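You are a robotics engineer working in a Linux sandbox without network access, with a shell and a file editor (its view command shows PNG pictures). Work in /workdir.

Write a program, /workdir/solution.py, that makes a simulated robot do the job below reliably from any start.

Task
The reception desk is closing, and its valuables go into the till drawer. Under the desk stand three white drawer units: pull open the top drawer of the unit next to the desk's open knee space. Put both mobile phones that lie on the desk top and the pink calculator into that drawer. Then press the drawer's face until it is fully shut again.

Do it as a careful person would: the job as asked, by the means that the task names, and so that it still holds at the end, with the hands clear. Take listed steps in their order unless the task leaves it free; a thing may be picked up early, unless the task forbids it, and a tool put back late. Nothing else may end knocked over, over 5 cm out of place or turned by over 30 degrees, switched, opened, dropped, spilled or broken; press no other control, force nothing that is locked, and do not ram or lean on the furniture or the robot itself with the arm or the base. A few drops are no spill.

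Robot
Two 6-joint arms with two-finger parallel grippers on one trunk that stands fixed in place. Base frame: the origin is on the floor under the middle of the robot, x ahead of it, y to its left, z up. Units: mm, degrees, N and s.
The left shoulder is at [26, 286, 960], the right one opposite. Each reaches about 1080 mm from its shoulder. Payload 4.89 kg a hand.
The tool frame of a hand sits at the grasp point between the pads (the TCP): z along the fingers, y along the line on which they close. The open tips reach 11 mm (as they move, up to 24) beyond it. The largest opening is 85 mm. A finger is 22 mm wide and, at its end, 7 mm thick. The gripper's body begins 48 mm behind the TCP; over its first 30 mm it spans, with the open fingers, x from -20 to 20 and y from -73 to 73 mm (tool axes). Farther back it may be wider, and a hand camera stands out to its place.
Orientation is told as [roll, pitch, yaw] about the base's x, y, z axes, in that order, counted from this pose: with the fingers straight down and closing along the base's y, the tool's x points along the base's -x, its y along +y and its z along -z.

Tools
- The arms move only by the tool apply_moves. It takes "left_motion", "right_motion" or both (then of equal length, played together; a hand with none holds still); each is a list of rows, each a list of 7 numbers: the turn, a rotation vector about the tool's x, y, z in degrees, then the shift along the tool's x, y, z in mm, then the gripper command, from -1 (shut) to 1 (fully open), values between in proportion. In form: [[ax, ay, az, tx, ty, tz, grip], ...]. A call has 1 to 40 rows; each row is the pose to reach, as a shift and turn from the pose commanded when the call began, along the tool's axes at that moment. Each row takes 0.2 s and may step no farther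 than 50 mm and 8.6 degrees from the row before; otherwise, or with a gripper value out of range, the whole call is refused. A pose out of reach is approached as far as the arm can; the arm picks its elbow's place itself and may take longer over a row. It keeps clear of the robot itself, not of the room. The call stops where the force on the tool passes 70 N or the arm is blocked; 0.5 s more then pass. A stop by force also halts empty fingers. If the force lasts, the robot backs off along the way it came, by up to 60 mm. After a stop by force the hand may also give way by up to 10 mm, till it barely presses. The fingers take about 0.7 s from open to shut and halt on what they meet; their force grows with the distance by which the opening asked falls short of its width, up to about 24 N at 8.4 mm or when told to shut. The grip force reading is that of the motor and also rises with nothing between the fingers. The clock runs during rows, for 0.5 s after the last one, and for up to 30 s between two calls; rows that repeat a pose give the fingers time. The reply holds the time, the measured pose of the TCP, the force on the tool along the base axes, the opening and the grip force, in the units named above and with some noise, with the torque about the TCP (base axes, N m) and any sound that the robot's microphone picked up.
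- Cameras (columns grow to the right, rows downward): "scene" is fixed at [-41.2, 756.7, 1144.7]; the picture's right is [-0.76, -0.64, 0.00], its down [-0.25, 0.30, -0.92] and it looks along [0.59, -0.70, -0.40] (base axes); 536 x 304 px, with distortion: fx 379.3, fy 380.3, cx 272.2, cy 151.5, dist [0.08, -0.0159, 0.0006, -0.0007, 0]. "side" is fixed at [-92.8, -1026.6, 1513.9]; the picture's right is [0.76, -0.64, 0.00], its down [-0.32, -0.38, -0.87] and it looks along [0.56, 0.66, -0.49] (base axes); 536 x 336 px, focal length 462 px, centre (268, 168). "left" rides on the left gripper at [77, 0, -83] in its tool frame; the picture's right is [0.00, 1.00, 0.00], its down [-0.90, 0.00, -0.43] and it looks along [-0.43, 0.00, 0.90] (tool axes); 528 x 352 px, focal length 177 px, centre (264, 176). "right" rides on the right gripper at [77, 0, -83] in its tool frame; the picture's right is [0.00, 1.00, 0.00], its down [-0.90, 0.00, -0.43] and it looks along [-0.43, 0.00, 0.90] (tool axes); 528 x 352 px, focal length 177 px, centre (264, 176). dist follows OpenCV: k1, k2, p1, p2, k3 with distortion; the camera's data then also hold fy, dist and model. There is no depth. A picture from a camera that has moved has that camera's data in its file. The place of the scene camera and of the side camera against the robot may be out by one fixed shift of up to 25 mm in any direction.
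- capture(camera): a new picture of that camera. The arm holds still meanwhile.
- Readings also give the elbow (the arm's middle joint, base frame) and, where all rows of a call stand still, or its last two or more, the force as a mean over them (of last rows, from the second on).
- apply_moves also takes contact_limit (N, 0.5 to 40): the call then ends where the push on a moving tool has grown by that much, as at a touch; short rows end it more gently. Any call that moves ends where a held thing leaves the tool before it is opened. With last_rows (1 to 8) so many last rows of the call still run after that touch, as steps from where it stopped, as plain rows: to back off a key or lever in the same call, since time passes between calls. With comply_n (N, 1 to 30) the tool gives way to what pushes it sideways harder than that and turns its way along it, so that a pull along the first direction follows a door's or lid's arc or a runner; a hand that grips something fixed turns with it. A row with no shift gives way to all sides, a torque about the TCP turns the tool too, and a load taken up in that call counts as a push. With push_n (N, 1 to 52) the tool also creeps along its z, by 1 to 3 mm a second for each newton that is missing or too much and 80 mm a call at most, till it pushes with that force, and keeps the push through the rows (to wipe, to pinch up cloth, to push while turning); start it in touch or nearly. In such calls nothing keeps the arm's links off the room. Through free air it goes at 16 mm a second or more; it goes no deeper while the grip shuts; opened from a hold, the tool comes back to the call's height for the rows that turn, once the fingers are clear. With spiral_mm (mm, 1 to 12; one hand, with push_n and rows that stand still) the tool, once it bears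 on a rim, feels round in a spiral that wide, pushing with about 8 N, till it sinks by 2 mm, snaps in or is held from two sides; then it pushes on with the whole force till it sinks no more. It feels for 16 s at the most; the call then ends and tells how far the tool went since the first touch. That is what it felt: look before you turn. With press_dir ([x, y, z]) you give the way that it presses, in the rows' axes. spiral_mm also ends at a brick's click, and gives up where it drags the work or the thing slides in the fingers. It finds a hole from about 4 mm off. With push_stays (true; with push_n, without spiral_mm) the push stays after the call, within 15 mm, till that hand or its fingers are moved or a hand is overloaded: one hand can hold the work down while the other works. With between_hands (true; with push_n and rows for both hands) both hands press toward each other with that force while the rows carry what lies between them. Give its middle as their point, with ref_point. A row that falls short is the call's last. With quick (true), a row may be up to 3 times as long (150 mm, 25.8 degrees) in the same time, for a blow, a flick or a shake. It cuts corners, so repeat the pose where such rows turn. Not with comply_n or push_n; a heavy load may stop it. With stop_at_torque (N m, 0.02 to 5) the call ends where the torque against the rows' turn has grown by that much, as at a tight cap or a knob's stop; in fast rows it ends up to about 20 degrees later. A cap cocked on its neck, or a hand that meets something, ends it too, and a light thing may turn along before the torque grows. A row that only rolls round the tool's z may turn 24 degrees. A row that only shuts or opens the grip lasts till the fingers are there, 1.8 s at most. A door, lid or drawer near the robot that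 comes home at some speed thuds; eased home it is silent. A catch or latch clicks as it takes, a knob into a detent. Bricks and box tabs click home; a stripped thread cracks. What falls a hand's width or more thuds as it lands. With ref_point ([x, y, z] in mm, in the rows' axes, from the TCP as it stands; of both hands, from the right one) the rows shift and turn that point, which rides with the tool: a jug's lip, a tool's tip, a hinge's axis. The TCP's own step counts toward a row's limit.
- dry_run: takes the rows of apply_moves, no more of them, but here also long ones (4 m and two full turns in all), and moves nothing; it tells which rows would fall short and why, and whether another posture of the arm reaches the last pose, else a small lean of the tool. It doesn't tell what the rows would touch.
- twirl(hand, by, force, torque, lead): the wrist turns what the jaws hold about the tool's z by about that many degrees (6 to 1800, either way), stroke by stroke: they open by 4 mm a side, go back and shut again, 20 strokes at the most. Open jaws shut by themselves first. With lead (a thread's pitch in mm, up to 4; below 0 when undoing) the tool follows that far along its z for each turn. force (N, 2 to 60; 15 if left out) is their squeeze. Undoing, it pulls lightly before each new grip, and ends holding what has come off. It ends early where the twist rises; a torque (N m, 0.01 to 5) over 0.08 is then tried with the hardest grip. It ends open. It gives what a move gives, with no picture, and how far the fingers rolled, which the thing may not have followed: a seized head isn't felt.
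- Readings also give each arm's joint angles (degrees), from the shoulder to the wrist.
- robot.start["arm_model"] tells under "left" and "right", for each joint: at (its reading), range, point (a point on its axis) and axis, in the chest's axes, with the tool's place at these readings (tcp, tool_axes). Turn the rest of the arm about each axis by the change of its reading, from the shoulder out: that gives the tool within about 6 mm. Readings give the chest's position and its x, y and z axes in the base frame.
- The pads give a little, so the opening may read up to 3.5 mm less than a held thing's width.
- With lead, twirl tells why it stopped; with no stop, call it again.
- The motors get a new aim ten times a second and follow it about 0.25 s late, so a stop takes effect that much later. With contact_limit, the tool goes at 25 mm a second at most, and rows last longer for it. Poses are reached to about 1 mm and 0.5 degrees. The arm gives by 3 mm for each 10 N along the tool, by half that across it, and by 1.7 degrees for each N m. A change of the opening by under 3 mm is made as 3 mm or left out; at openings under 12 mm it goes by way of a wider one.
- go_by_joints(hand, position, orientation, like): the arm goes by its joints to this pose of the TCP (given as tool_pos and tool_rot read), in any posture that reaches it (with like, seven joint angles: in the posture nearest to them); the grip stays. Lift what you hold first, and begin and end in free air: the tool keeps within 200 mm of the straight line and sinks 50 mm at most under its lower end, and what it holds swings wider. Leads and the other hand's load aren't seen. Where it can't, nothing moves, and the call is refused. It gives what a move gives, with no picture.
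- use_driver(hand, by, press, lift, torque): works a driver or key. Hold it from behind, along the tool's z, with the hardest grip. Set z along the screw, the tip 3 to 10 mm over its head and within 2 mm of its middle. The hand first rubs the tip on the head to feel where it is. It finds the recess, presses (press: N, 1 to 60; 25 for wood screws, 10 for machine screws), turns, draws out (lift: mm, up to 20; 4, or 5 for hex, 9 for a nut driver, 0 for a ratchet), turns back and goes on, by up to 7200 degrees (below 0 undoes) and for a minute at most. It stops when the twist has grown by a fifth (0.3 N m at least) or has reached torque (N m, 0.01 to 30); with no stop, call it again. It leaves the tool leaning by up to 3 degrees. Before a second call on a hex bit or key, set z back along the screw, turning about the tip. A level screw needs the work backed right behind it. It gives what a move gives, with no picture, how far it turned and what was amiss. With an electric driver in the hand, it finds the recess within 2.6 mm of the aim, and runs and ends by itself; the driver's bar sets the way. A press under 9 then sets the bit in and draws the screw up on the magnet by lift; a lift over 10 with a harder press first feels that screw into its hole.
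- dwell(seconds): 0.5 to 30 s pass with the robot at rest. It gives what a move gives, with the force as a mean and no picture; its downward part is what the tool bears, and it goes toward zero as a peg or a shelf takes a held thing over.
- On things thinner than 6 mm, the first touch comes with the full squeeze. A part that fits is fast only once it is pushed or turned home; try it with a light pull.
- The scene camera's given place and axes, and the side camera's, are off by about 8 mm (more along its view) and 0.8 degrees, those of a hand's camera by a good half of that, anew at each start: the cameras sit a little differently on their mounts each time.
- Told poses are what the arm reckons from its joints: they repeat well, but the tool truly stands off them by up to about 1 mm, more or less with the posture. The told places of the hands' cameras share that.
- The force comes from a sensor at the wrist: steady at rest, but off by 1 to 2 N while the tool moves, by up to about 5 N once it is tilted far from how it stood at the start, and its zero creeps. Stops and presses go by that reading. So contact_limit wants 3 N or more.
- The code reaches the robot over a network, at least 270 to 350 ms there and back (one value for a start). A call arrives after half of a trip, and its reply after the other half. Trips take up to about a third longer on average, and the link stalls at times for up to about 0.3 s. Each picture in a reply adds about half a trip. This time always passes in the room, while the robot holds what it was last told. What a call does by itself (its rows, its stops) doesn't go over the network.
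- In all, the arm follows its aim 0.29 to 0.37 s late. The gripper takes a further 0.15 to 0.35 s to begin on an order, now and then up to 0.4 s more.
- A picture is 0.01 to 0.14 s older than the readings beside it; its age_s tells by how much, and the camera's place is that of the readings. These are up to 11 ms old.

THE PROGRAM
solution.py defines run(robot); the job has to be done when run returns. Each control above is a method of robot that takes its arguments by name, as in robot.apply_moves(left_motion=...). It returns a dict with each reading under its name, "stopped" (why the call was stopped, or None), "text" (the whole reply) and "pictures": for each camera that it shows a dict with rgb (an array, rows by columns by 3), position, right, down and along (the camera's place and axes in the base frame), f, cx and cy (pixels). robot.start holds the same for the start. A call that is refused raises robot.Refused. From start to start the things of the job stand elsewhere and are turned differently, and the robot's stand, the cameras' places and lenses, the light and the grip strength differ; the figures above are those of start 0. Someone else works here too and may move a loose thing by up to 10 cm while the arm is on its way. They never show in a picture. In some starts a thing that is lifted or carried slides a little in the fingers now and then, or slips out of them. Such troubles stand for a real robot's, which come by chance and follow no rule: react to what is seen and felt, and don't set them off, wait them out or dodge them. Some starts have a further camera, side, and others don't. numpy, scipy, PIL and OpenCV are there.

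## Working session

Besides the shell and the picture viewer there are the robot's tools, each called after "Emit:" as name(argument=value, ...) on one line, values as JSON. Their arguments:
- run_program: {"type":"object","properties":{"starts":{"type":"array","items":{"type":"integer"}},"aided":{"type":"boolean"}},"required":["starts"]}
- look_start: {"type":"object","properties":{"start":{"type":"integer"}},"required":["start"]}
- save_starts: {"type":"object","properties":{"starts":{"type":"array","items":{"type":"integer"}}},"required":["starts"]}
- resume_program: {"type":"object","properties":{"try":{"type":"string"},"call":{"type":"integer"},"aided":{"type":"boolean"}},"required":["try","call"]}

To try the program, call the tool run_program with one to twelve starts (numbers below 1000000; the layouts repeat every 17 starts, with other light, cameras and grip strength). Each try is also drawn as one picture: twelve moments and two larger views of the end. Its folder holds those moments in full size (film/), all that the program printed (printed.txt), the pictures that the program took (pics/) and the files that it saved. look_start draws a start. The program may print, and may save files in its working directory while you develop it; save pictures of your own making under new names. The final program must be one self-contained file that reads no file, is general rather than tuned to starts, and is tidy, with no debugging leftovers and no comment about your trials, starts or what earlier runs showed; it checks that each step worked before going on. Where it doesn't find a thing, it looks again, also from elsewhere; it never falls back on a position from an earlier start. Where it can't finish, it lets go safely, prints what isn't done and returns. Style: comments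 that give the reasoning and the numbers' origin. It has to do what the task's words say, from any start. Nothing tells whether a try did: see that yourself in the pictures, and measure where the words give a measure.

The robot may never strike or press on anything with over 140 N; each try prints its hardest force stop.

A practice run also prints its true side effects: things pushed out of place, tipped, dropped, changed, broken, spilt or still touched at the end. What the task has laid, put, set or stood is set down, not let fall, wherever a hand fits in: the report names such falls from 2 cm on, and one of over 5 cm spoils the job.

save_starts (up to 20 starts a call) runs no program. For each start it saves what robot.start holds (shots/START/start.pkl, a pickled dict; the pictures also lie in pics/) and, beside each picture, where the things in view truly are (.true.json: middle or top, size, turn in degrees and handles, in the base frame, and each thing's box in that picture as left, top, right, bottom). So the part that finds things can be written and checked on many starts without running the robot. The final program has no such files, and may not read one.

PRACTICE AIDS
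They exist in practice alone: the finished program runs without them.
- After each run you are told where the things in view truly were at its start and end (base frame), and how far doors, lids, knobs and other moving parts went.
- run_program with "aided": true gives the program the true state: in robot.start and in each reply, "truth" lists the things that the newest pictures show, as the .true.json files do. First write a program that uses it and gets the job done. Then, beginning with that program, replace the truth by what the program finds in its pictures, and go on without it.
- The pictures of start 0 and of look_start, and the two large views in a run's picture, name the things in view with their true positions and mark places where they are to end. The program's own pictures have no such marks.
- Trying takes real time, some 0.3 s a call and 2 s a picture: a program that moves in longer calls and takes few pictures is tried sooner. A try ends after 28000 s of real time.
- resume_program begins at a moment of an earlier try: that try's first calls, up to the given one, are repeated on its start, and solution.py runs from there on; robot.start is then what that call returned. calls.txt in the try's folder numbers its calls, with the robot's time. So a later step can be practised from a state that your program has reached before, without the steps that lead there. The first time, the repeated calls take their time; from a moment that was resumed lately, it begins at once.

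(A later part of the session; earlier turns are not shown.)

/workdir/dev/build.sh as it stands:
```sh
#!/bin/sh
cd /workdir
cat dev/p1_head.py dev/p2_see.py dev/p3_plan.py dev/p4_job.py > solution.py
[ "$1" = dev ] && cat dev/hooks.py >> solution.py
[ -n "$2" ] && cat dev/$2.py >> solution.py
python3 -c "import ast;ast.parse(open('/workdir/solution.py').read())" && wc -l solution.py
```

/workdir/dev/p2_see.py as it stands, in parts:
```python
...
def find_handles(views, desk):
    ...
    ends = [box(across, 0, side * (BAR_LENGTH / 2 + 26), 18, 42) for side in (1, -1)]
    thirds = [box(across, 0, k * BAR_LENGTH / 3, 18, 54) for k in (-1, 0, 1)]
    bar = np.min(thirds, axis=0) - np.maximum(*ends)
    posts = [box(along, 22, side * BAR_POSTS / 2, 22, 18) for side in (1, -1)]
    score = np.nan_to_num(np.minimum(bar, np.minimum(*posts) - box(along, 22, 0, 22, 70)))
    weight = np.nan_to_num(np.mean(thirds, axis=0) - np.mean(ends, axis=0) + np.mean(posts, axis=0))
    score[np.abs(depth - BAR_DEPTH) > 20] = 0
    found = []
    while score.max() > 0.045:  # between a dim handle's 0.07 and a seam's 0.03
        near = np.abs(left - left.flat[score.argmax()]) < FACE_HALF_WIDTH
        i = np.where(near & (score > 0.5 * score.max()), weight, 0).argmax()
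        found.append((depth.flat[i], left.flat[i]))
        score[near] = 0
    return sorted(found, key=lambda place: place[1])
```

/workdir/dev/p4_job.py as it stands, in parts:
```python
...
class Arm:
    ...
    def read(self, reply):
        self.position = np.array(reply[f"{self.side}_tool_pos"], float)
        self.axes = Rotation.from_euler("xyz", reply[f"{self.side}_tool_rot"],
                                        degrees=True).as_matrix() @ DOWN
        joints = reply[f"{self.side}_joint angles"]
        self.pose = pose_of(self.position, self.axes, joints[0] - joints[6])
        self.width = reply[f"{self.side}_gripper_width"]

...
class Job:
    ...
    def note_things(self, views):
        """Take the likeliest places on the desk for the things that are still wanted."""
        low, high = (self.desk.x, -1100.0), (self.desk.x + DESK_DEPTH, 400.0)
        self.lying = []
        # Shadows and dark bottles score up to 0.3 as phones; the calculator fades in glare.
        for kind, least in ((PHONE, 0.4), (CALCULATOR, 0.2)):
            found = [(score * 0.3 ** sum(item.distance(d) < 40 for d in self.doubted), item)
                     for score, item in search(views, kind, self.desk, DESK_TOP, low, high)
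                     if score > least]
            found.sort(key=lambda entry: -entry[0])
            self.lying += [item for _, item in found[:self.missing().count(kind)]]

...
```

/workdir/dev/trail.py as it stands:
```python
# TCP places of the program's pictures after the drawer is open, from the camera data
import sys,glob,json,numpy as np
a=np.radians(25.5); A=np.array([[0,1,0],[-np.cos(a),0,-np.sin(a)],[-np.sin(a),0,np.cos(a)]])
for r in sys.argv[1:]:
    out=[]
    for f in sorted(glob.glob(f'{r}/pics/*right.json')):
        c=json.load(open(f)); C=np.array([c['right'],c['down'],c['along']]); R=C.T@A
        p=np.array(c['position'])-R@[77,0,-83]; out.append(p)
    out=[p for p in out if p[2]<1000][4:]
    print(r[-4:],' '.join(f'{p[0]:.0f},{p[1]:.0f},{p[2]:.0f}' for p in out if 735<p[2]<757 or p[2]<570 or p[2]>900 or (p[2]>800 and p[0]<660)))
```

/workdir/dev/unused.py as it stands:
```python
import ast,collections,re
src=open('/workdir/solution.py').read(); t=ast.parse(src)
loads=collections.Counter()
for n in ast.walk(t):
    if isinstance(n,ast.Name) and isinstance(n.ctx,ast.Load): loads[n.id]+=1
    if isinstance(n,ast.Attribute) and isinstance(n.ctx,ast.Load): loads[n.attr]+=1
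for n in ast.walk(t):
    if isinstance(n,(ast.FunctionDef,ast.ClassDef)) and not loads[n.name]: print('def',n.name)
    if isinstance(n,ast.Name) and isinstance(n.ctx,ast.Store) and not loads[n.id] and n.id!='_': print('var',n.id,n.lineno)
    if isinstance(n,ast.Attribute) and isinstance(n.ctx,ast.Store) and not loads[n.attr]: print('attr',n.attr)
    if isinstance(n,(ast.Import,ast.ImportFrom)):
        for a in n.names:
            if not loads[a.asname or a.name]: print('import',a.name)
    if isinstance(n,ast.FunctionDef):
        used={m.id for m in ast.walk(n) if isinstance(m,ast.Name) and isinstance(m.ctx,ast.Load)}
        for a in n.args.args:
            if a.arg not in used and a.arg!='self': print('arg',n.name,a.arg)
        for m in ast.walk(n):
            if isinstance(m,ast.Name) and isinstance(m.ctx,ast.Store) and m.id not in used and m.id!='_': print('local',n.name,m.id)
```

Emit:
run_program(starts=[41,50], aided=true)

```text
start 41: the program ran to its end; ended at 302 s after 138 calls; force stops 0; side effects: none; picture: runs/018_start41/film.png
truly, at the start (base frame, mm): top supplies pedestal drawer middle [813.0, 230.0, 556.0], slid to 0.0 (shut 0.0, open 325.0); mobile phone middle [1004.0, -310.0, 734.0], turned 122.0 degrees; mobile phone middle [762.0, -402.0, 734.0], turned 16.0 degrees; calculator middle [928.0, -466.0, 738.0], turned 79.0 degrees; desk bell middle [760.0, 250.0, 761.0], turned -90.0 degrees; shaker cup lid middle [660.0, -625.0, 867.0], turned 90.0 degrees; cash box key middle [812.0, 485.0, 760.0], turned to -0.0 degrees (shut 0.0, open 90.0); notepad middle [960.0, 180.0, 734.0], turned 0.0 degrees; shaker cup middle [660.0, -625.0, 798.0], turned 90.0 degrees; cash box lid middle [897.0, 480.0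, 806.0], turned to -0.0 degrees (shut 0.0, open 105.0); cash box middle [900.0, 480.0, 756.0], turned -90.0 degrees
truly, at the end (base frame, mm): top supplies pedestal drawer middle [813.0, 230.0, 556.0], slid to -0.0 (shut 0.0, open 325.0); mobile phone middle [892.0, 213.0, 542.0], turned -180.0 degrees; mobile phone middle [795.0, 289.0, 542.0], turned 0.0 degrees; calculator middle [795.0, 145.0, 545.0], turned -1.0 degrees; desk bell middle [760.0, 250.0, 761.0], turned -90.0 degrees; notepad middle [960.0, 180.0, 734.0], turned 0.0 degrees
truly, parts that move: top supplies pedestal drawer slides from 0 (shut) to 325 (open) mm: 0 at the start, 0 to 325 on the way, -0 at the end; cash box key turns from 0 (shut) to 90 (open) degrees: -0 at the start, -0 to -0 on the way, -0 at the end; cash box lid turns from 0 (shut) to 105 (open) degrees: -0 at the start, -0 to -0 on the way, -0 at the end; middle supplies pedestal drawer slides from 0 (shut) to 325 (open) mm: 0 at the start, 0 to 0 on the way, 0 at the end
Leaving the phone for now: the arm can neither take nor slide it.
Both phones and the calculator are in the drawer, and it is shut.

start 50: the program ran to its end; ended at 346 s after 153 calls; force stops 0; side effects: none; picture: runs/018_start50/film.png
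truly, at the start (base frame, mm): top supplies pedestal drawer middle [813.0, 180.0, 556.0], slid to 0.0 (shut 0.0, open 325.0); mobile phone middle [1009.0, -469.0, 734.0], turned -125.0 degrees; mobile phone middle [772.0, -585.0, 734.0], turned 168.0 degrees; calculator middle [799.0, -329.0, 738.0], turned -79.0 degrees; desk bell middle [760.0, 200.0, 761.0], turned -90.0 degrees; shaker cup lid middle [660.0, -675.0, 867.0], turned 90.0 degrees; shaker cup middle [660.0, -675.0, 798.0], turned 90.0 degrees
truly, at the end (base frame, mm): top supplies pedestal drawer middle [813.0, 180.0, 556.0], slid to -0.0 (shut 0.0, open 325.0); mobile phone middle [896.0, 155.0, 542.0], turned 180.0 degrees; mobile phone middle [796.0, 247.0, 542.0], turned -180.0 degrees; calculator middle [794.0, 96.0, 545.0], turned 0.0 degrees; desk bell middle [760.0, 200.0, 761.0], turned -90.0 degrees; notepad middle [960.0, 130.0, 734.0], turned 0.0 degrees
truly, parts that move: top supplies pedestal drawer slides from 0 (shut) to 325 (open) mm: 0 at the start, 0 to 325 on the way, -0 at the end; cash box key turns from 0 (shut) to 90 (open) degrees: -0 at the start, -0 to -0 on the way, -0 at the end; cash box lid turns from 0 (shut) to 105 (open) degrees: -0 at the start, -0 to -0 on the way, -0 at the end; middle supplies pedestal drawer slides from 0 (shut) to 325 (open) mm: 0 at the start, 0 to 0 on the way, 0 at the end
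Leaving the phone for now: the arm can neither take nor slide it.
Both phones and the calculator are in the drawer, and it is shut.
```

```bash
cd /workdir; python3 - <<'E'
def sub(path, old, new):
    s = open(path).read()
    assert s.count(old) == 1, (path, s.count(old), old[:60])
    open(path, 'w').write(s.replace(old, new))
sub('dev/p4_job.py', "# Shadows and dark bottles score up to 0.3 as phones; the calculator fades in glare.", "# Other dark patches score up to 0.3 as phones; the calculator fades in glare.")
sub('dev/p2_see.py', "# between a dim handle's 0.07 and a seam's 0.03", "# a dim handle gives 0.07, anything else 0.03")
E
dev/build.sh; awk 'length>100' solution.py; python3 dev/unused.py | grep -v '^def \(run\|__init__\)'; grep -nE 'open\(|pickle|truth|STATE|LOG' solution.py; md5sum solution.py; diff dev/solution_017.py solution.py | grep '^>'
```

```text
1257 solution.py
e30b662f2564a73b4b6eaa699c341a5f  solution.py
>     while score.max() > 0.045:  # a dim handle gives 0.07, anything else 0.03
> # A load leaves the desk by these places (depth, left): short of the bell, and so that it
> # crosses the edge above the drawer's opening, never above the floor.
> LEAVING = ((45.0, -150.0), (-15.0, -80.0))
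> 
>         # Other dark patches score up to 0.3 as phones; the calculator fades in glare.
>         """Take the thing nearest to the drawer first, so that none is carried over another."""
>         leaving = self.desk.point(*LEAVING[0], DESK_TOP)
>                 self.lying.sort(key=lambda item: np.linalg.norm(item.centre - leaving))
>             last, beyond = (self.at(depth, left, z, 0, spin) for depth, left in LEAVING)
>             way = self.planner.way(lifted, last, item.kind) + [beyond, at_height(entry, z), entry]
>         print(f"The {kind.name} has slipped out of the fingers; looking for it.")
```

Emit:
run_program(starts=[1012,1013,1014,1015,1016,1017,1018,1019,1020,1021,1022,1023])

```text
start 1012: the program ran to its end; ended at 271 s after 124 calls; force stops 0; side effects: none; picture: runs/019_start1012/film.png
truly, at the start (base frame, mm): top supplies pedestal drawer middle [813.0, 230.0, 556.0], slid to 0.0 (shut 0.0, open 325.0); mobile phone middle [781.0, -179.0, 734.0], turned -65.0 degrees; mobile phone middle [733.0, -483.0, 734.0], turned 38.0 degrees; calculator middle [985.0, -290.0, 738.0], turned -53.0 degrees; shaker cup lid middle [660.0, -625.0, 867.0], turned 90.0 degrees; desk bell middle [760.0, 250.0, 761.0], turned -90.0 degrees; shaker cup middle [660.0, -625.0, 798.0], turned 90.0 degrees; drink flask lid middle [938.0, -608.0, 878.0], turned 90.0 degrees; drink flask middle [938.0, -608.0, 793.0], turned 90.0 degrees; notepad middle [960.0, 180.0, 734.0], turned 0.0 degrees; cash box key middle [813.0, 485.0, 760.0], turned to -0.0 degrees (shut 0.0, open 90.0); lid middle [991.0, -166.0, 993.0], turned 90.0 degrees; cash box lid middle [897.0, 480.0, 806.0], turned to -0.0 degrees (shut 0.0, open 105.0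); water bottle middle [991.0, -166.0, 864.0], turned 90.0 degrees
truly, at the end (base frame, mm): top supplies pedestal drawer middle [813.0, 230.0, 556.0], slid to -0.0 (shut 0.0, open 325.0); mobile phone middle [789.0, 297.0, 542.0], turned 0.0 degrees; mobile phone middle [887.0, 197.0, 542.0], turned 0.0 degrees; calculator middle [789.0, 145.0, 545.0], turned 0.0 degrees; desk bell middle [760.0, 250.0, 761.0], turned -90.0 degrees; notepad middle [960.0, 180.0, 734.0], turned 0.0 degrees
truly, parts that move: top supplies pedestal drawer slides from 0 (shut) to 325 (open) mm: 0 at the start, 0 to 325 on the way, -0 at the end; cash box key turns from 0 (shut) to 90 (open) degrees: -0 at the start, -0 to -0 on the way, -0 at the end; cash box lid turns from 0 (shut) to 105 (open) degrees: -0 at the start, -0 to -0 on the way, -0 at the end; middle supplies pedestal drawer slides from 0 (shut) to 325 (open) mm: 0 at the start, 0 to 0 on the way, 0 at the end
Both phones and the calculator are in the drawer, and it is shut.

start 1013: the program ran to its end; ended at 287 s after 130 calls; force stops 0; side effects: none; picture: runs/019_start1013/film.png
truly, at the start (base frame, mm): top supplies pedestal drawer middle [813.0, 230.0, 556.0], slid to 0.0 (shut 0.0, open 325.0); mobile phone middle [839.0, -229.0, 734.0], turned 168.0 degrees; mobile phone middle [718.0, -481.0, 734.0], turned 31.0 degrees; calculator middle [900.0, -484.0, 738.0], turned 107.0 degrees; desk bell middle [760.0, 250.0, 761.0], turned -90.0 degrees; shaker cup lid middle [660.0, -625.0, 867.0], turned 90.0 degrees; lid middle [991.0, -165.0, 993.0], turned 90.0 degrees; shaker cup middle [660.0, -625.0, 798.0], turned 90.0 degrees; drink flask lid middle [938.0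, -607.0, 878.0], turned 90.0 degrees; water bottle middle [991.0, -165.0, 864.0], turned 90.0 degrees; cash box key middle [812.0, 485.0, 760.0], turned to -0.0 degrees (shut 0.0, open 90.0); drink flask middle [938.0, -607.0, 793.0], turned 90.0 degrees; cash box lid middle [897.0, 480.0, 806.0], turned to -0.0 degrees (shut 0.0, open 105.0)
truly, at the end (base frame, mm): top supplies pedestal drawer middle [813.0, 230.0, 556.0], slid to -0.0 (shut 0.0, open 325.0); mobile phone middle [800.0, 300.0, 542.0], turned -180.0 degrees; mobile phone middle [893.0, 208.0, 542.0], turned 0.0 degrees; calculator middle [793.0, 149.0, 545.0], turned -179.0 degrees; desk bell middle [760.0, 250.0, 761.0], turned -90.0 degrees; notepad middle [960.0, 180.0, 734.0], turned 0.0 degrees
truly, parts that move: top supplies pedestal drawer slides from 0 (shut) to 325 (open) mm: 0 at the start, 0 to 325 on the way, -0 at the end; cash box key turns from 0 (shut) to 90 (open) degrees: -0 at the start, -0 to -0 on the way, -0 at the end; cash box lid turns from 0 (shut) to 105 (open) degrees: -0 at the start, -0 to -0 on the way, -0 at the end; middle supplies pedestal drawer slides from 0 (shut) to 325 (open) mm: 0 at the start, 0 to 0 on the way, 0 at the end
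The phone has slipped out of the fingers; looking for it.
Both phones and the calculator are in the drawer, and it is shut.

start 1014: the program ran to its end; ended at 267 s after 115 calls; force stops 0; side effects: none; picture: runs/019_start1014/film.png
truly, at the start (base frame, mm): top supplies pedestal drawer middle [813.0, 230.0, 556.0], slid to 0.0 (shut 0.0, open 325.0); mobile phone middle [978.0, -343.0, 734.0], turned -108.0 degrees; mobile phone middle [762.0, -414.0, 734.0], turned 171.0 degrees; calculator middle [905.0, -474.0, 738.0], turned -70.0 degrees; desk bell middle [760.0, 250.0, 761.0], turned -90.0 degrees; shaker cup lid middle [660.0, -625.0, 867.0], turned 90.0 degrees; shaker cup middle [660.0, -625.0, 798.0], turned 90.0 degrees; cash box key middle [812.0, 485.0, 760.0], turned to -0.0 degrees (shut 0.0, open 90.0); cash box lid middle [897.0, 480.0, 806.0], turned to -0.0 degrees (shut 0.0, open 105.0); notepad middle [960.0, 180.0, 734.0], turned 0.0 degrees; cash box middle [900.0, 480.0, 756.0], turned -90.0 degrees
truly, at the end (base frame, mm): top supplies pedestal drawer middle [813.0, 230.0, 556.0], slid to -0.0 (shut 0.0, open 325.0); mobile phone middle [885.0, 207.0, 542.0], turned 180.0 degrees; mobile phone middle [789.0, 285.0, 542.0], turned 180.0 degrees; calculator middle [787.0, 141.0, 545.0], turned 0.0 degrees; desk bell middle [760.0, 250.0, 761.0], turned -90.0 degrees; notepad middle [960.0, 180.0, 734.0], turned 0.0 degrees
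truly, parts that move: top supplies pedestal drawer slides from 0 (shut) to 325 (open) mm: 0 at the start, 0 to 325 on the way, -0 at the end; cash box key turns from 0 (shut) to 90 (open) degrees: -0 at the start, -0 to -0 on the way, -0 at the end; cash box lid turns from 0 (shut) to 105 (open) degrees: -0 at the start, -0 to -0 on the way, -0 at the end; middle supplies pedestal drawer slides from 0 (shut) to 325 (open) mm: 0 at the start, 0 to 0 on the way, 0 at the end
Both phones and the calculator are in the drawer, and it is shut.

start 1015: the program ran to its end; ended at 289 s after 125 calls; force stops 0; side effects: none; picture: runs/019_start1015/film.png
truly, at the start (base frame, mm): top supplies pedestal drawer middle [813.0, 130.0, 556.0], slid to 0.0 (shut 0.0, open 325.0); mobile phone middle [1051.0, -550.0, 734.0], turned 85.0 degrees; mobile phone middle [815.0, -378.0, 734.0], turned 116.0 degrees; calculator middle [1029.0, -421.0, 738.0], turned 29.0 degrees; shaker cup lid middle [660.0, -725.0, 867.0], turned 90.0 degrees; desk bell middle [760.0, 150.0, 761.0], turned -90.0 degrees; shaker cup middle [660.0, -725.0, 798.0], turned 90.0 degrees; drink flask lid middle [938.0, -707.0, 878.0], turned 90.0 degrees; notepad middle [960.0, 80.0, 734.0], turned 0.0 degrees; drink flask middle [938.0, -707.0, 793.0], turned 90.0 degrees; cash box key middle [813.0, 385.0, 760.0], turned to -0.0 degrees (shut 0.0, open 90.0); cash box lid middle [897.0, 380.0, 806.0], turned to -0.0 degrees (shut 0.0, open 105.0); lid middle [991.0, -265.0, 993.0], turned 90.0 degrees
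truly, at the end (base frame, mm): top supplies pedestal drawer middle [813.0, 130.0, 556.0], slid to -0.0 (shut 0.0, open 325.0); mobile phone middle [896.0, 109.0, 542.0], turned 0.0 degrees; mobile phone middle [796.0, 199.0, 542.0], turned 180.0 degrees; calculator middle [793.0, 44.0, 545.0], turned -1.0 degrees; desk bell middle [760.0, 150.0, 761.0], turned -90.0 degrees; notepad middle [960.0, 80.0, 734.0], turned 0.0 degrees
truly, parts that move: top supplies pedestal drawer slides from 0 (shut) to 325 (open) mm: 0 at the start, 0 to 325 on the way, -0 at the end; cash box key turns from 0 (shut) to 90 (open) degrees: -0 at the start, -0 to -0 on the way, -0 at the end; cash box lid turns from 0 (shut) to 105 (open) degrees: -0 at the start, -0 to -0 on the way, -0 at the end; middle supplies pedestal drawer slides from 0 (shut) to 325 (open) mm: 0 at the start, 0 to 0 on the way, 0 at the end
Both phones and the calculator are in the drawer, and it is shut.

start 1016: the program ran to its end; ended at 257 s after 115 calls; force stops 0; side effects: none; picture: runs/019_start1016/film.png
truly, at the start (base frame, mm): top supplies pedestal drawer middle [813.0, 230.0, 556.0], slid to 0.0 (shut 0.0, open 325.0); mobile phone middle [1115.0, -346.0, 734.0], turned -82.0 degrees; mobile phone middle [763.0, -299.0, 734.0], turned -82.0 degrees; calculator middle [861.0, -488.0, 738.0], turned -81.0 degrees; desk bell middle [760.0, 250.0, 761.0], turned -90.0 degrees; shaker cup lid middle [660.0, -625.0, 867.0], turned 90.0 degrees; shaker cup middle [660.0, -625.0, 798.0], turned 90.0 degrees; cash box key middle [813.0, 485.0, 760.0], turned to -0.0 degrees (shut 0.0, open 90.0); drink flask lid middle [938.0, -608.0, 878.0], turned 90.0 degrees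; cash box lid middle [897.0, 480.0, 806.0], turned to -0.0 degrees (shut 0.0, open 105.0); drink flask middle [938.0, -608.0, 793.0], turned 90.0 degrees; notepad middle [960.0, 180.0, 734.0], turned 0.0 degrees; cash box middle [900.0, 480.0, 756.0], turned -90.0 degrees; lid middle [991.0, -166.0, 993.0], turned 90.0 degrees; water bottle middle [991.0, -166.0, 864.0], turned 90.0 degrees; pen middle [710.0, 630.0, 735.0], turned -90.0 degrees
truly, at the end (base frame, mm): top supplies pedestal drawer middle [813.0, 230.0, 556.0], slid to -0.0 (shut 0.0, open 325.0); mobile phone middle [884.0, 210.0, 542.0], turned 0.0 degrees; mobile phone middle [788.0, 297.0, 542.0], turned 0.0 degrees; calculator middle [788.0, 125.0, 545.0], turned -1.0 degrees; desk bell middle [760.0, 250.0, 761.0], turned -90.0 degrees; notepad middle [960.0, 180.0, 734.0], turned 0.0 degrees
truly, parts that move: top supplies pedestal drawer slides from 0 (shut) to 325 (open) mm: 0 at the start, 0 to 325 on the way, -0 at the end; cash box key turns from 0 (shut) to 90 (open) degrees: -0 at the start, -0 to -0 on the way, -0 at the end; cash box lid turns from 0 (shut) to 105 (open) degrees: -0 at the start, -0 to -0 on the way, -0 at the end; middle supplies pedestal drawer slides from 0 (shut) to 325 (open) mm: 0 at the start, 0 to 0 on the way, 0 at the end
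Both phones and the calculator are in the drawer, and it is shut.

start 1017: the program ran to its end; ended at 300 s after 135 calls; force stops 0; side effects: none; picture: runs/019_start1017/film.png
truly, at the start (base frame, mm): top supplies pedestal drawer middle [763.0, 130.0, 556.0], slid to 0.0 (shut 0.0, open 325.0); mobile phone middle [1076.0, -520.0, 734.0], turned -102.0 degrees; mobile phone middle [696.0, -331.0, 734.0], turned -142.0 degrees; calculator middle [698.0, -603.0, 738.0], turned -81.0 degrees; desk bell middle [710.0, 150.0, 761.0], turned -90.0 degrees; shaker cup lid middle [610.0, -725.0, 867.0], turned 90.0 degrees; shaker cup middle [610.0, -725.0, 798.0], turned 90.0 degrees; notepad middle [910.0, 80.0, 734.0], turned 0.0 degrees; drink flask lid middle [888.0, -707.0, 878.0], turned 90.0 degrees; cash box key middle [763.0, 385.0, 760.0], turned to -0.0 degrees (shut 0.0, open 90.0); cash box lid middle [847.0, 380.0, 806.0], turned to -0.0 degrees (shut 0.0, open 105.0); drink flask middle [888.0, -707.0, 793.0], turned 90.0 degrees; cash box middle [850.0, 380.0, 756.0], turned -90.0 degrees; lid middle [941.0, -265.0, 993.0], turned 90.0 degrees; water bottle middle [941.0, -265.0, 864.0], turned 90.0 degrees
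truly, at the end (base frame, mm): top supplies pedestal drawer middle [763.0, 130.0, 556.0], slid to -0.0 (shut 0.0, open 325.0); mobile phone middle [845.0, 106.0, 542.0], turned -180.0 degrees; mobile phone middle [745.0, 197.0, 542.0], turned 180.0 degrees; calculator middle [743.0, 41.0, 545.0], turned -1.0 degrees; desk bell middle [710.0, 150.0, 761.0], turned -90.0 degrees; notepad middle [910.0, 80.0, 734.0], turned 0.0 degrees
truly, parts that move: top supplies pedestal drawer slides from 0 (shut) to 325 (open) mm: 0 at the start, 0 to 325 on the way, -0 at the end; cash box key turns from 0 (shut) to 90 (open) degrees: -0 at the start, -0 to -0 on the way, -0 at the end; cash box lid turns from 0 (shut) to 105 (open) degrees: -0 at the start, -0 to -0 on the way, -0 at the end; middle supplies pedestal drawer slides from 0 (shut) to 325 (open) mm: 0 at the start, 0 to 0 on the way, 0 at the end
The phone has slipped out of the fingers; looking for it.
Both phones and the calculator are in the drawer, and it is shut.

start 1018: the program ran to its end; ended at 258 s after 115 calls; force stops 0; side effects: none; picture: runs/019_start1018/film.png
truly, at the start (base frame, mm): top supplies pedestal drawer middle [813.0, 180.0, 556.0], slid to 0.0 (shut 0.0, open 325.0); mobile phone middle [1034.0, -447.0, 734.0], turned 85.0 degrees; mobile phone middle [748.0, -518.0, 734.0], turned -76.0 degrees; calculator middle [795.0, -329.0, 738.0], turned 154.0 degrees; shaker cup lid middle [660.0, -675.0, 867.0], turned 90.0 degrees; desk bell middle [760.0, 200.0, 761.0], turned -90.0 degrees; shaker cup middle [660.0, -675.0, 798.0], turned 90.0 degrees; lid middle [991.0, -216.0, 993.0], turned 90.0 degrees; drink flask lid middle [938.0, -658.0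, 878.0], turned 90.0 degrees; water bottle middle [991.0, -216.0, 864.0], turned 90.0 degrees; drink flask middle [938.0, -658.0, 793.0], turned 90.0 degrees; cash box key middle [813.0, 435.0, 760.0], turned to -0.0 degrees (shut 0.0, open 90.0)
truly, at the end (base frame, mm): top supplies pedestal drawer middle [813.0, 180.0, 556.0], slid to -0.0 (shut 0.0, open 325.0); mobile phone middle [894.0, 162.0, 542.0], turned 0.0 degrees; mobile phone middle [796.0, 265.0, 542.0], turned 0.0 degrees; calculator middle [794.0, 101.0, 545.0], turned -180.0 degrees; desk bell middle [760.0, 200.0, 761.0], turned -90.0 degrees; notepad middle [960.0, 130.0, 734.0], turned 0.0 degrees
truly, parts that move: top supplies pedestal drawer slides from 0 (shut) to 325 (open) mm: 0 at the start, 0 to 325 on the way, -0 at the end; cash box key turns from 0 (shut) to 90 (open) degrees: -0 at the start, -0 to -0 on the way, -0 at the end; cash box lid turns from 0 (shut) to 105 (open) degrees: -0 at the start, -0 to -0 on the way, -0 at the end; middle supplies pedestal drawer slides from 0 (shut) to 325 (open) mm: 0 at the start, 0 to 0 on the way, 0 at the end
Both phones and the calculator are in the drawer, and it is shut.

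start 1019: the program ran to its end; ended at 342 s after 152 calls; force stops 0; side effects: none; picture: runs/019_start1019/film.png
truly, at the start (base frame, mm): top supplies pedestal drawer middle [813.0, 180.0, 556.0], slid to 0.0 (shut 0.0, open 325.0); mobile phone middle [1009.0, -469.0, 734.0], turned -125.0 degrees; mobile phone middle [772.0, -585.0, 734.0], turned 168.0 degrees; calculator middle [799.0, -329.0, 738.0], turned -79.0 degrees; desk bell middle [760.0, 200.0, 761.0], turned -90.0 degrees; shaker cup lid middle [660.0, -675.0, 867.0], turned 90.0 degrees; shaker cup middle [660.0, -675.0, 798.0], turned 90.0 degrees; notepad middle [960.0, 130.0, 734.0], turned 0.0 degrees; cash box key middle [812.0, 435.0, 760.0], turned to -0.0 degrees (shut 0.0, open 90.0); drink flask lid middle [938.0, -657.0, 878.0], turned 90.0 degrees; lid middle [991.0, -215.0, 993.0], turned 90.0 degrees; cash box lid middle [897.0, 430.0, 806.0], turned to -0.0 degrees (shut 0.0, open 105.0); water bottle middle [991.0, -215.0, 864.0], turned 90.0 degrees; drink flask middle [938.0, -657.0, 793.0], turned 90.0 degrees; cash box middle [900.0, 430.0, 756.0], turned -90.0 degrees
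truly, at the end (base frame, mm): top supplies pedestal drawer middle [813.0, 180.0, 556.0], slid to -0.0 (shut 0.0, open 325.0); mobile phone middle [793.0, 250.0, 542.0], turned 180.0 degrees; mobile phone middle [888.0, 150.0, 542.0], turned 180.0 degrees; calculator middle [792.0, 94.0, 545.0], turned 1.0 degrees; desk bell middle [760.0, 200.0, 761.0], turned -90.0 degrees; notepad middle [960.0, 130.0, 734.0], turned 0.0 degrees
truly, parts that move: top supplies pedestal drawer slides from 0 (shut) to 325 (open) mm: 0 at the start, 0 to 325 on the way, -0 at the end; cash box key turns from 0 (shut) to 90 (open) degrees: -0 at the start, -0 to -0 on the way, -0 at the end; cash box lid turns from 0 (shut) to 105 (open) degrees: -0 at the start, -0 to -0 on the way, -0 at the end; middle supplies pedestal drawer slides from 0 (shut) to 325 (open) mm: 0 at the start, 0 to 0 on the way, 0 at the end
The phone has slipped out of the fingers; looking for it.
Both phones and the calculator are in the drawer, and it is shut.

start 1020: the program ran to its end; ended at 262 s after 115 calls; force stops 0; side effects: none; picture: runs/019_start1020/film.png
truly, at the start (base frame, mm): top supplies pedestal drawer middle [813.0, 230.0, 556.0], slid to 0.0 (shut 0.0, open 325.0); mobile phone middle [833.0, -226.0, 734.0], turned 38.0 degrees; mobile phone middle [737.0, -383.0, 734.0], turned -72.0 degrees; calculator middle [1032.0, -368.0, 738.0], turned -162.0 degrees; shaker cup lid middle [660.0, -625.0, 867.0], turned 90.0 degrees; shaker cup middle [660.0, -625.0, 798.0], turned 90.0 degrees; desk bell middle [760.0, 250.0, 761.0], turned -90.0 degrees; drink flask lid middle [938.0, -608.0, 878.0], turned 90.0 degrees; drink flask middle [938.0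, -608.0, 793.0], turned 90.0 degrees; lid middle [991.0, -166.0, 993.0], turned 90.0 degrees; water bottle middle [991.0, -166.0, 864.0], turned 90.0 degrees
truly, at the end (base frame, mm): top supplies pedestal drawer middle [813.0, 230.0, 556.0], slid to -0.0 (shut 0.0, open 325.0); mobile phone middle [795.0, 299.0, 542.0], turned 0.0 degrees; mobile phone middle [893.0, 211.0, 542.0], turned 0.0 degrees; calculator middle [793.0, 145.0, 545.0], turned -179.0 degrees; desk bell middle [760.0, 250.0, 761.0], turned -90.0 degrees; notepad middle [960.0, 180.0, 734.0], turned 0.0 degrees
truly, parts that move: top supplies pedestal drawer slides from 0 (shut) to 325 (open) mm: 0 at the start, 0 to 325 on the way, -0 at the end; cash box key turns from 0 (shut) to 90 (open) degrees: -0 at the start, -0 to -0 on the way, -0 at the end; cash box lid turns from 0 (shut) to 105 (open) degrees: -0 at the start, -0 to -0 on the way, -0 at the end; middle supplies pedestal drawer slides from 0 (shut) to 325 (open) mm: 0 at the start, 0 to 0 on the way, 0 at the end
Both phones and the calculator are in the drawer, and it is shut.

start 1021: the program ran to its end; ended at 265 s after 120 calls; force stops 0; side effects: none; picture: runs/019_start1021/film.png
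truly, at the start (base frame, mm): top supplies pedestal drawer middle [813.0, 280.0, 556.0], slid to 0.0 (shut 0.0, open 325.0); mobile phone middle [841.0, -84.0, 734.0], turned -71.0 degrees; mobile phone middle [732.0, -327.0, 734.0], turned 143.0 degrees; calculator middle [1030.0, -335.0, 738.0], turned -57.0 degrees; desk bell middle [760.0, 300.0, 761.0], turned -90.0 degrees; lid middle [991.0, -116.0, 993.0], turned 90.0 degrees; water bottle middle [991.0, -116.0, 864.0], turned 90.0 degrees; shaker cup lid middle [660.0, -575.0, 867.0], turned 90.0 degrees; notepad middle [960.0, 230.0, 734.0], turned 0.0 degrees; shaker cup middle [660.0, -575.0, 798.0], turned 90.0 degrees; cash box key middle [813.0, 535.0, 760.0], turned to -0.0 degrees (shut 0.0, open 90.0)
truly, at the end (base frame, mm): top supplies pedestal drawer middle [813.0, 280.0, 556.0], slid to -0.0 (shut 0.0, open 325.0); mobile phone middle [794.0, 351.0, 542.0], turned 0.0 degrees; mobile phone middle [892.0, 262.0, 542.0], turned -180.0 degrees; calculator middle [795.0, 195.0, 545.0], turned 0.0 degrees; desk bell middle [760.0, 300.0, 761.0], turned -90.0 degrees; notepad middle [960.0, 230.0, 734.0], turned 0.0 degrees; pen middle [710.0, 680.0, 735.0], turned -90.0 degrees
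truly, parts that move: top supplies pedestal drawer slides from 0 (shut) to 325 (open) mm: 0 at the start, 0 to 325 on the way, -0 at the end; cash box key turns from 0 (shut) to 90 (open) degrees: -0 at the start, -0 to -0 on the way, -0 at the end; middle supplies pedestal drawer slides from 0 (shut) to 325 (open) mm: 0 at the start, 0 to 0 on the way, 0 at the end; cash box lid turns from 0 (shut) to 105 (open) degrees: -0 at the start, -0 to -0 on the way, -0 at the end
Both phones and the calculator are in the drawer, and it is shut.

start 1022: the program ran to its end; ended at 240 s after 105 calls; force stops 0; side effects: none; picture: runs/019_start1022/film.png
truly, at the start (base frame, mm): top supplies pedestal drawer middle [813.0, 230.0, 556.0], slid to 0.0 (shut 0.0, open 325.0); mobile phone middle [883.0, -285.0, 734.0], turned 170.0 degrees; mobile phone middle [734.0, -323.0, 734.0], turned -136.0 degrees; calculator middle [887.0, -484.0, 738.0], turned -10.0 degrees; desk bell middle [760.0, 250.0, 761.0], turned -90.0 degrees; shaker cup lid middle [660.0, -625.0, 867.0], turned 90.0 degrees; shaker cup middle [660.0, -625.0, 798.0], turned 90.0 degrees; notepad middle [960.0, 180.0, 734.0], turned 0.0 degrees; cash box key middle [813.0, 485.0, 760.0], turned to -0.0 degrees (shut 0.0, open 90.0); cash box lid middle [897.0, 480.0, 806.0], turned to -0.0 degrees (shut 0.0, open 105.0); drink flask lid middle [938.0, -608.0, 878.0], turned 90.0 degrees; cash box middle [900.0, 480.0, 756.0], turned -90.0 degrees; drink flask middle [938.0, -608.0, 793.0], turned 90.0 degrees; lid middle [991.0, -166.0, 993.0], turned 90.0 degrees
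truly, at the end (base frame, mm): top supplies pedestal drawer middle [813.0, 230.0, 556.0], slid to -0.0 (shut 0.0, open 325.0); mobile phone middle [895.0, 211.0, 542.0], turned 180.0 degrees; mobile phone middle [796.0, 299.0, 542.0], turned -180.0 degrees; calculator middle [794.0, 129.0, 545.0], turned -1.0 degrees; desk bell middle [760.0, 250.0, 761.0], turned -90.0 degrees; notepad middle [960.0, 180.0, 734.0], turned 0.0 degrees
truly, parts that move: top supplies pedestal drawer slides from 0 (shut) to 325 (open) mm: 0 at the start, 0 to 325 on the way, -0 at the end; cash box key turns from 0 (shut) to 90 (open) degrees: -0 at the start, -0 to -0 on the way, -0 at the end; cash box lid turns from 0 (shut) to 105 (open) degrees: -0 at the start, -0 to -0 on the way, -0 at the end; middle supplies pedestal drawer slides from 0 (shut) to 325 (open) mm: 0 at the start, 0 to 0 on the way, 0 at the end
Both phones and the calculator are in the drawer, and it is shut.

start 1023: the program ran to its end; ended at 318 s after 148 calls; force stops 0; side effects: none; picture: runs/019_start1023/film.png
truly, at the start (base frame, mm): top supplies pedestal drawer middle [813.0, 180.0, 556.0], slid to 0.0 (shut 0.0, open 325.0); mobile phone middle [1037.0, -458.0, 734.0], turned 64.0 degrees; mobile phone middle [721.0, -507.0, 734.0], turned 152.0 degrees; calculator middle [872.0, -311.0, 738.0], turned -98.0 degrees; desk bell middle [760.0, 200.0, 761.0], turned -90.0 degrees; shaker cup lid middle [660.0, -675.0, 867.0], turned 90.0 degrees; shaker cup middle [660.0, -675.0, 798.0], turned 90.0 degrees
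truly, at the end (base frame, mm): top supplies pedestal drawer middle [813.0, 180.0, 556.0], slid to -0.0 (shut 0.0, open 325.0); mobile phone middle [893.0, 161.0, 542.0], turned 0.0 degrees; mobile phone middle [794.0, 248.0, 542.0], turned 179.0 degrees; calculator middle [794.0, 99.0, 545.0], turned 179.0 degrees; desk bell middle [760.0, 200.0, 761.0], turned -90.0 degrees; notepad middle [960.0, 130.0, 734.0], turned 0.0 degrees
truly, parts that move: top supplies pedestal drawer slides from 0 (shut) to 325 (open) mm: 0 at the start, 0 to 325 on the way, -0 at the end; cash box key turns from 0 (shut) to 90 (open) degrees: -0 at the start, -0 to -0 on the way, -0 at the end; cash box lid turns from 0 (shut) to 105 (open) degrees: -0 at the start, -0 to -0 on the way, -0 at the end; middle supplies pedestal drawer slides from 0 (shut) to 325 (open) mm: 0 at the start, 0 to 0 on the way, 0 at the end
The calculator has slipped out of the fingers; looking for it.
The calculator has slipped out of the fingers; looking for it.
Both phones and the calculator are in the drawer, and it is shut.
```

```bash
cd /workdir; md5sum solution.py runs/019_start1023/solution.py; grep -c slipped runs/019_*/printed.txt | grep -v ':0'; python3 dev/trail.py runs/019_start1012 runs/019_start1013 runs/019_start1017 runs/019_start1019 runs/019_start1021 runs/019_start1023
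```

```text
e30b662f2564a73b4b6eaa699c341a5f  solution.py
e30b662f2564a73b4b6eaa699c341a5f  runs/019_start1023/solution.py
runs/019_start1013/printed.txt:1
runs/019_start1017/printed.txt:1
runs/019_start1019/printed.txt:1
runs/019_start1023/printed.txt:2
1012 498,228,751 781,-179,747 939,-301,747 727,-474,747
1013 838,-229,747 719,-482,746 705,-157,746 905,-458,747
1017 452,129,751 711,-247,746 700,-602,747 955,-474,747 777,-313,748
1019 501,182,750 802,-327,746 955,-449,747 512,183,831 457,249,554 820,-451,747
1021 839,-85,746 787,-272,747 951,-320,747
1023 497,182,751 874,-311,747 816,-226,747 742,-64,747 722,-508,747 952,-432,747
```

View /workdir/runs/019_start1019/film.png

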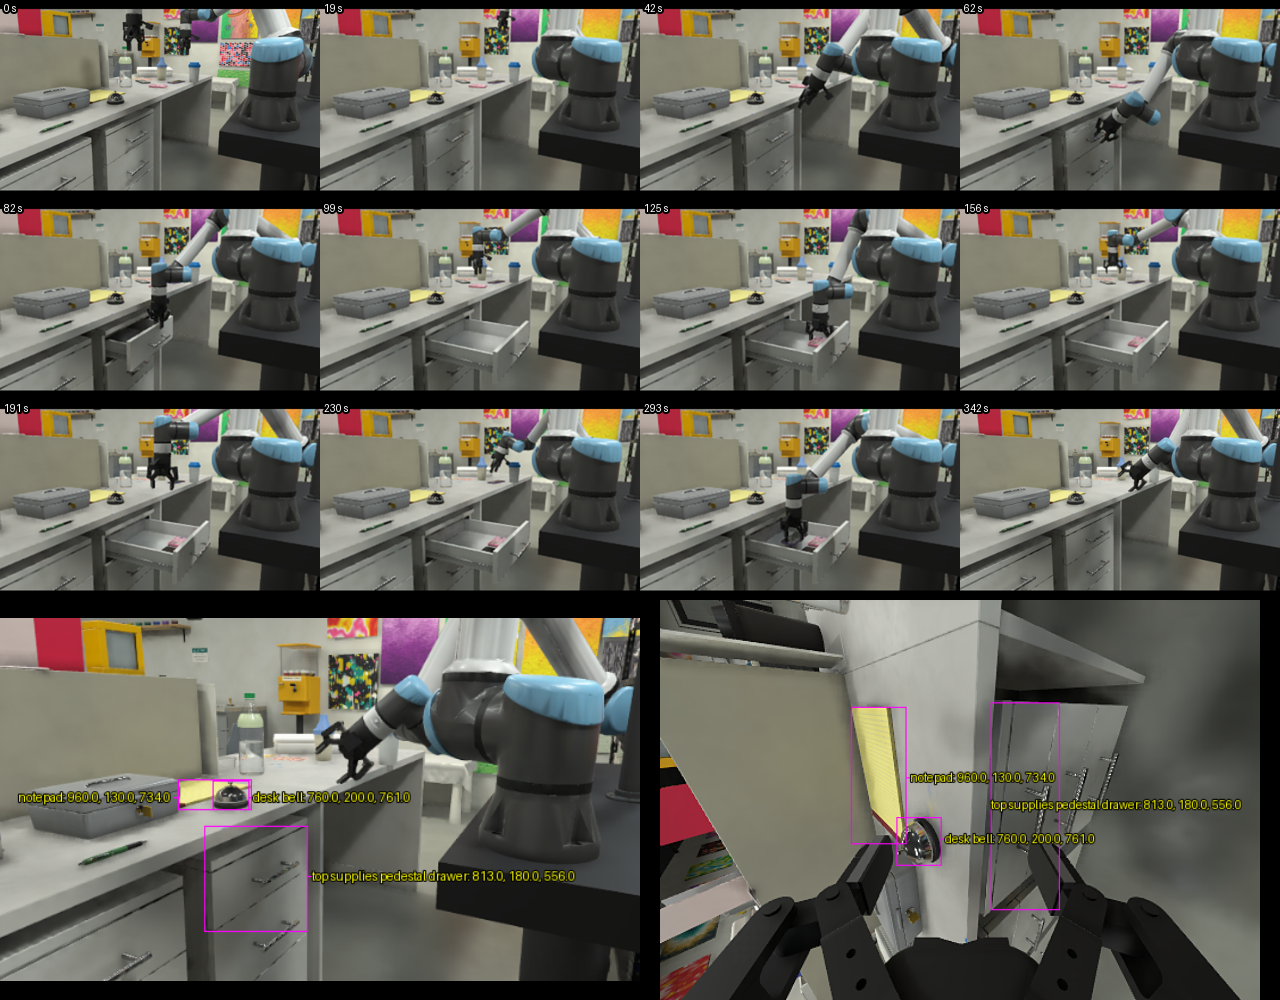

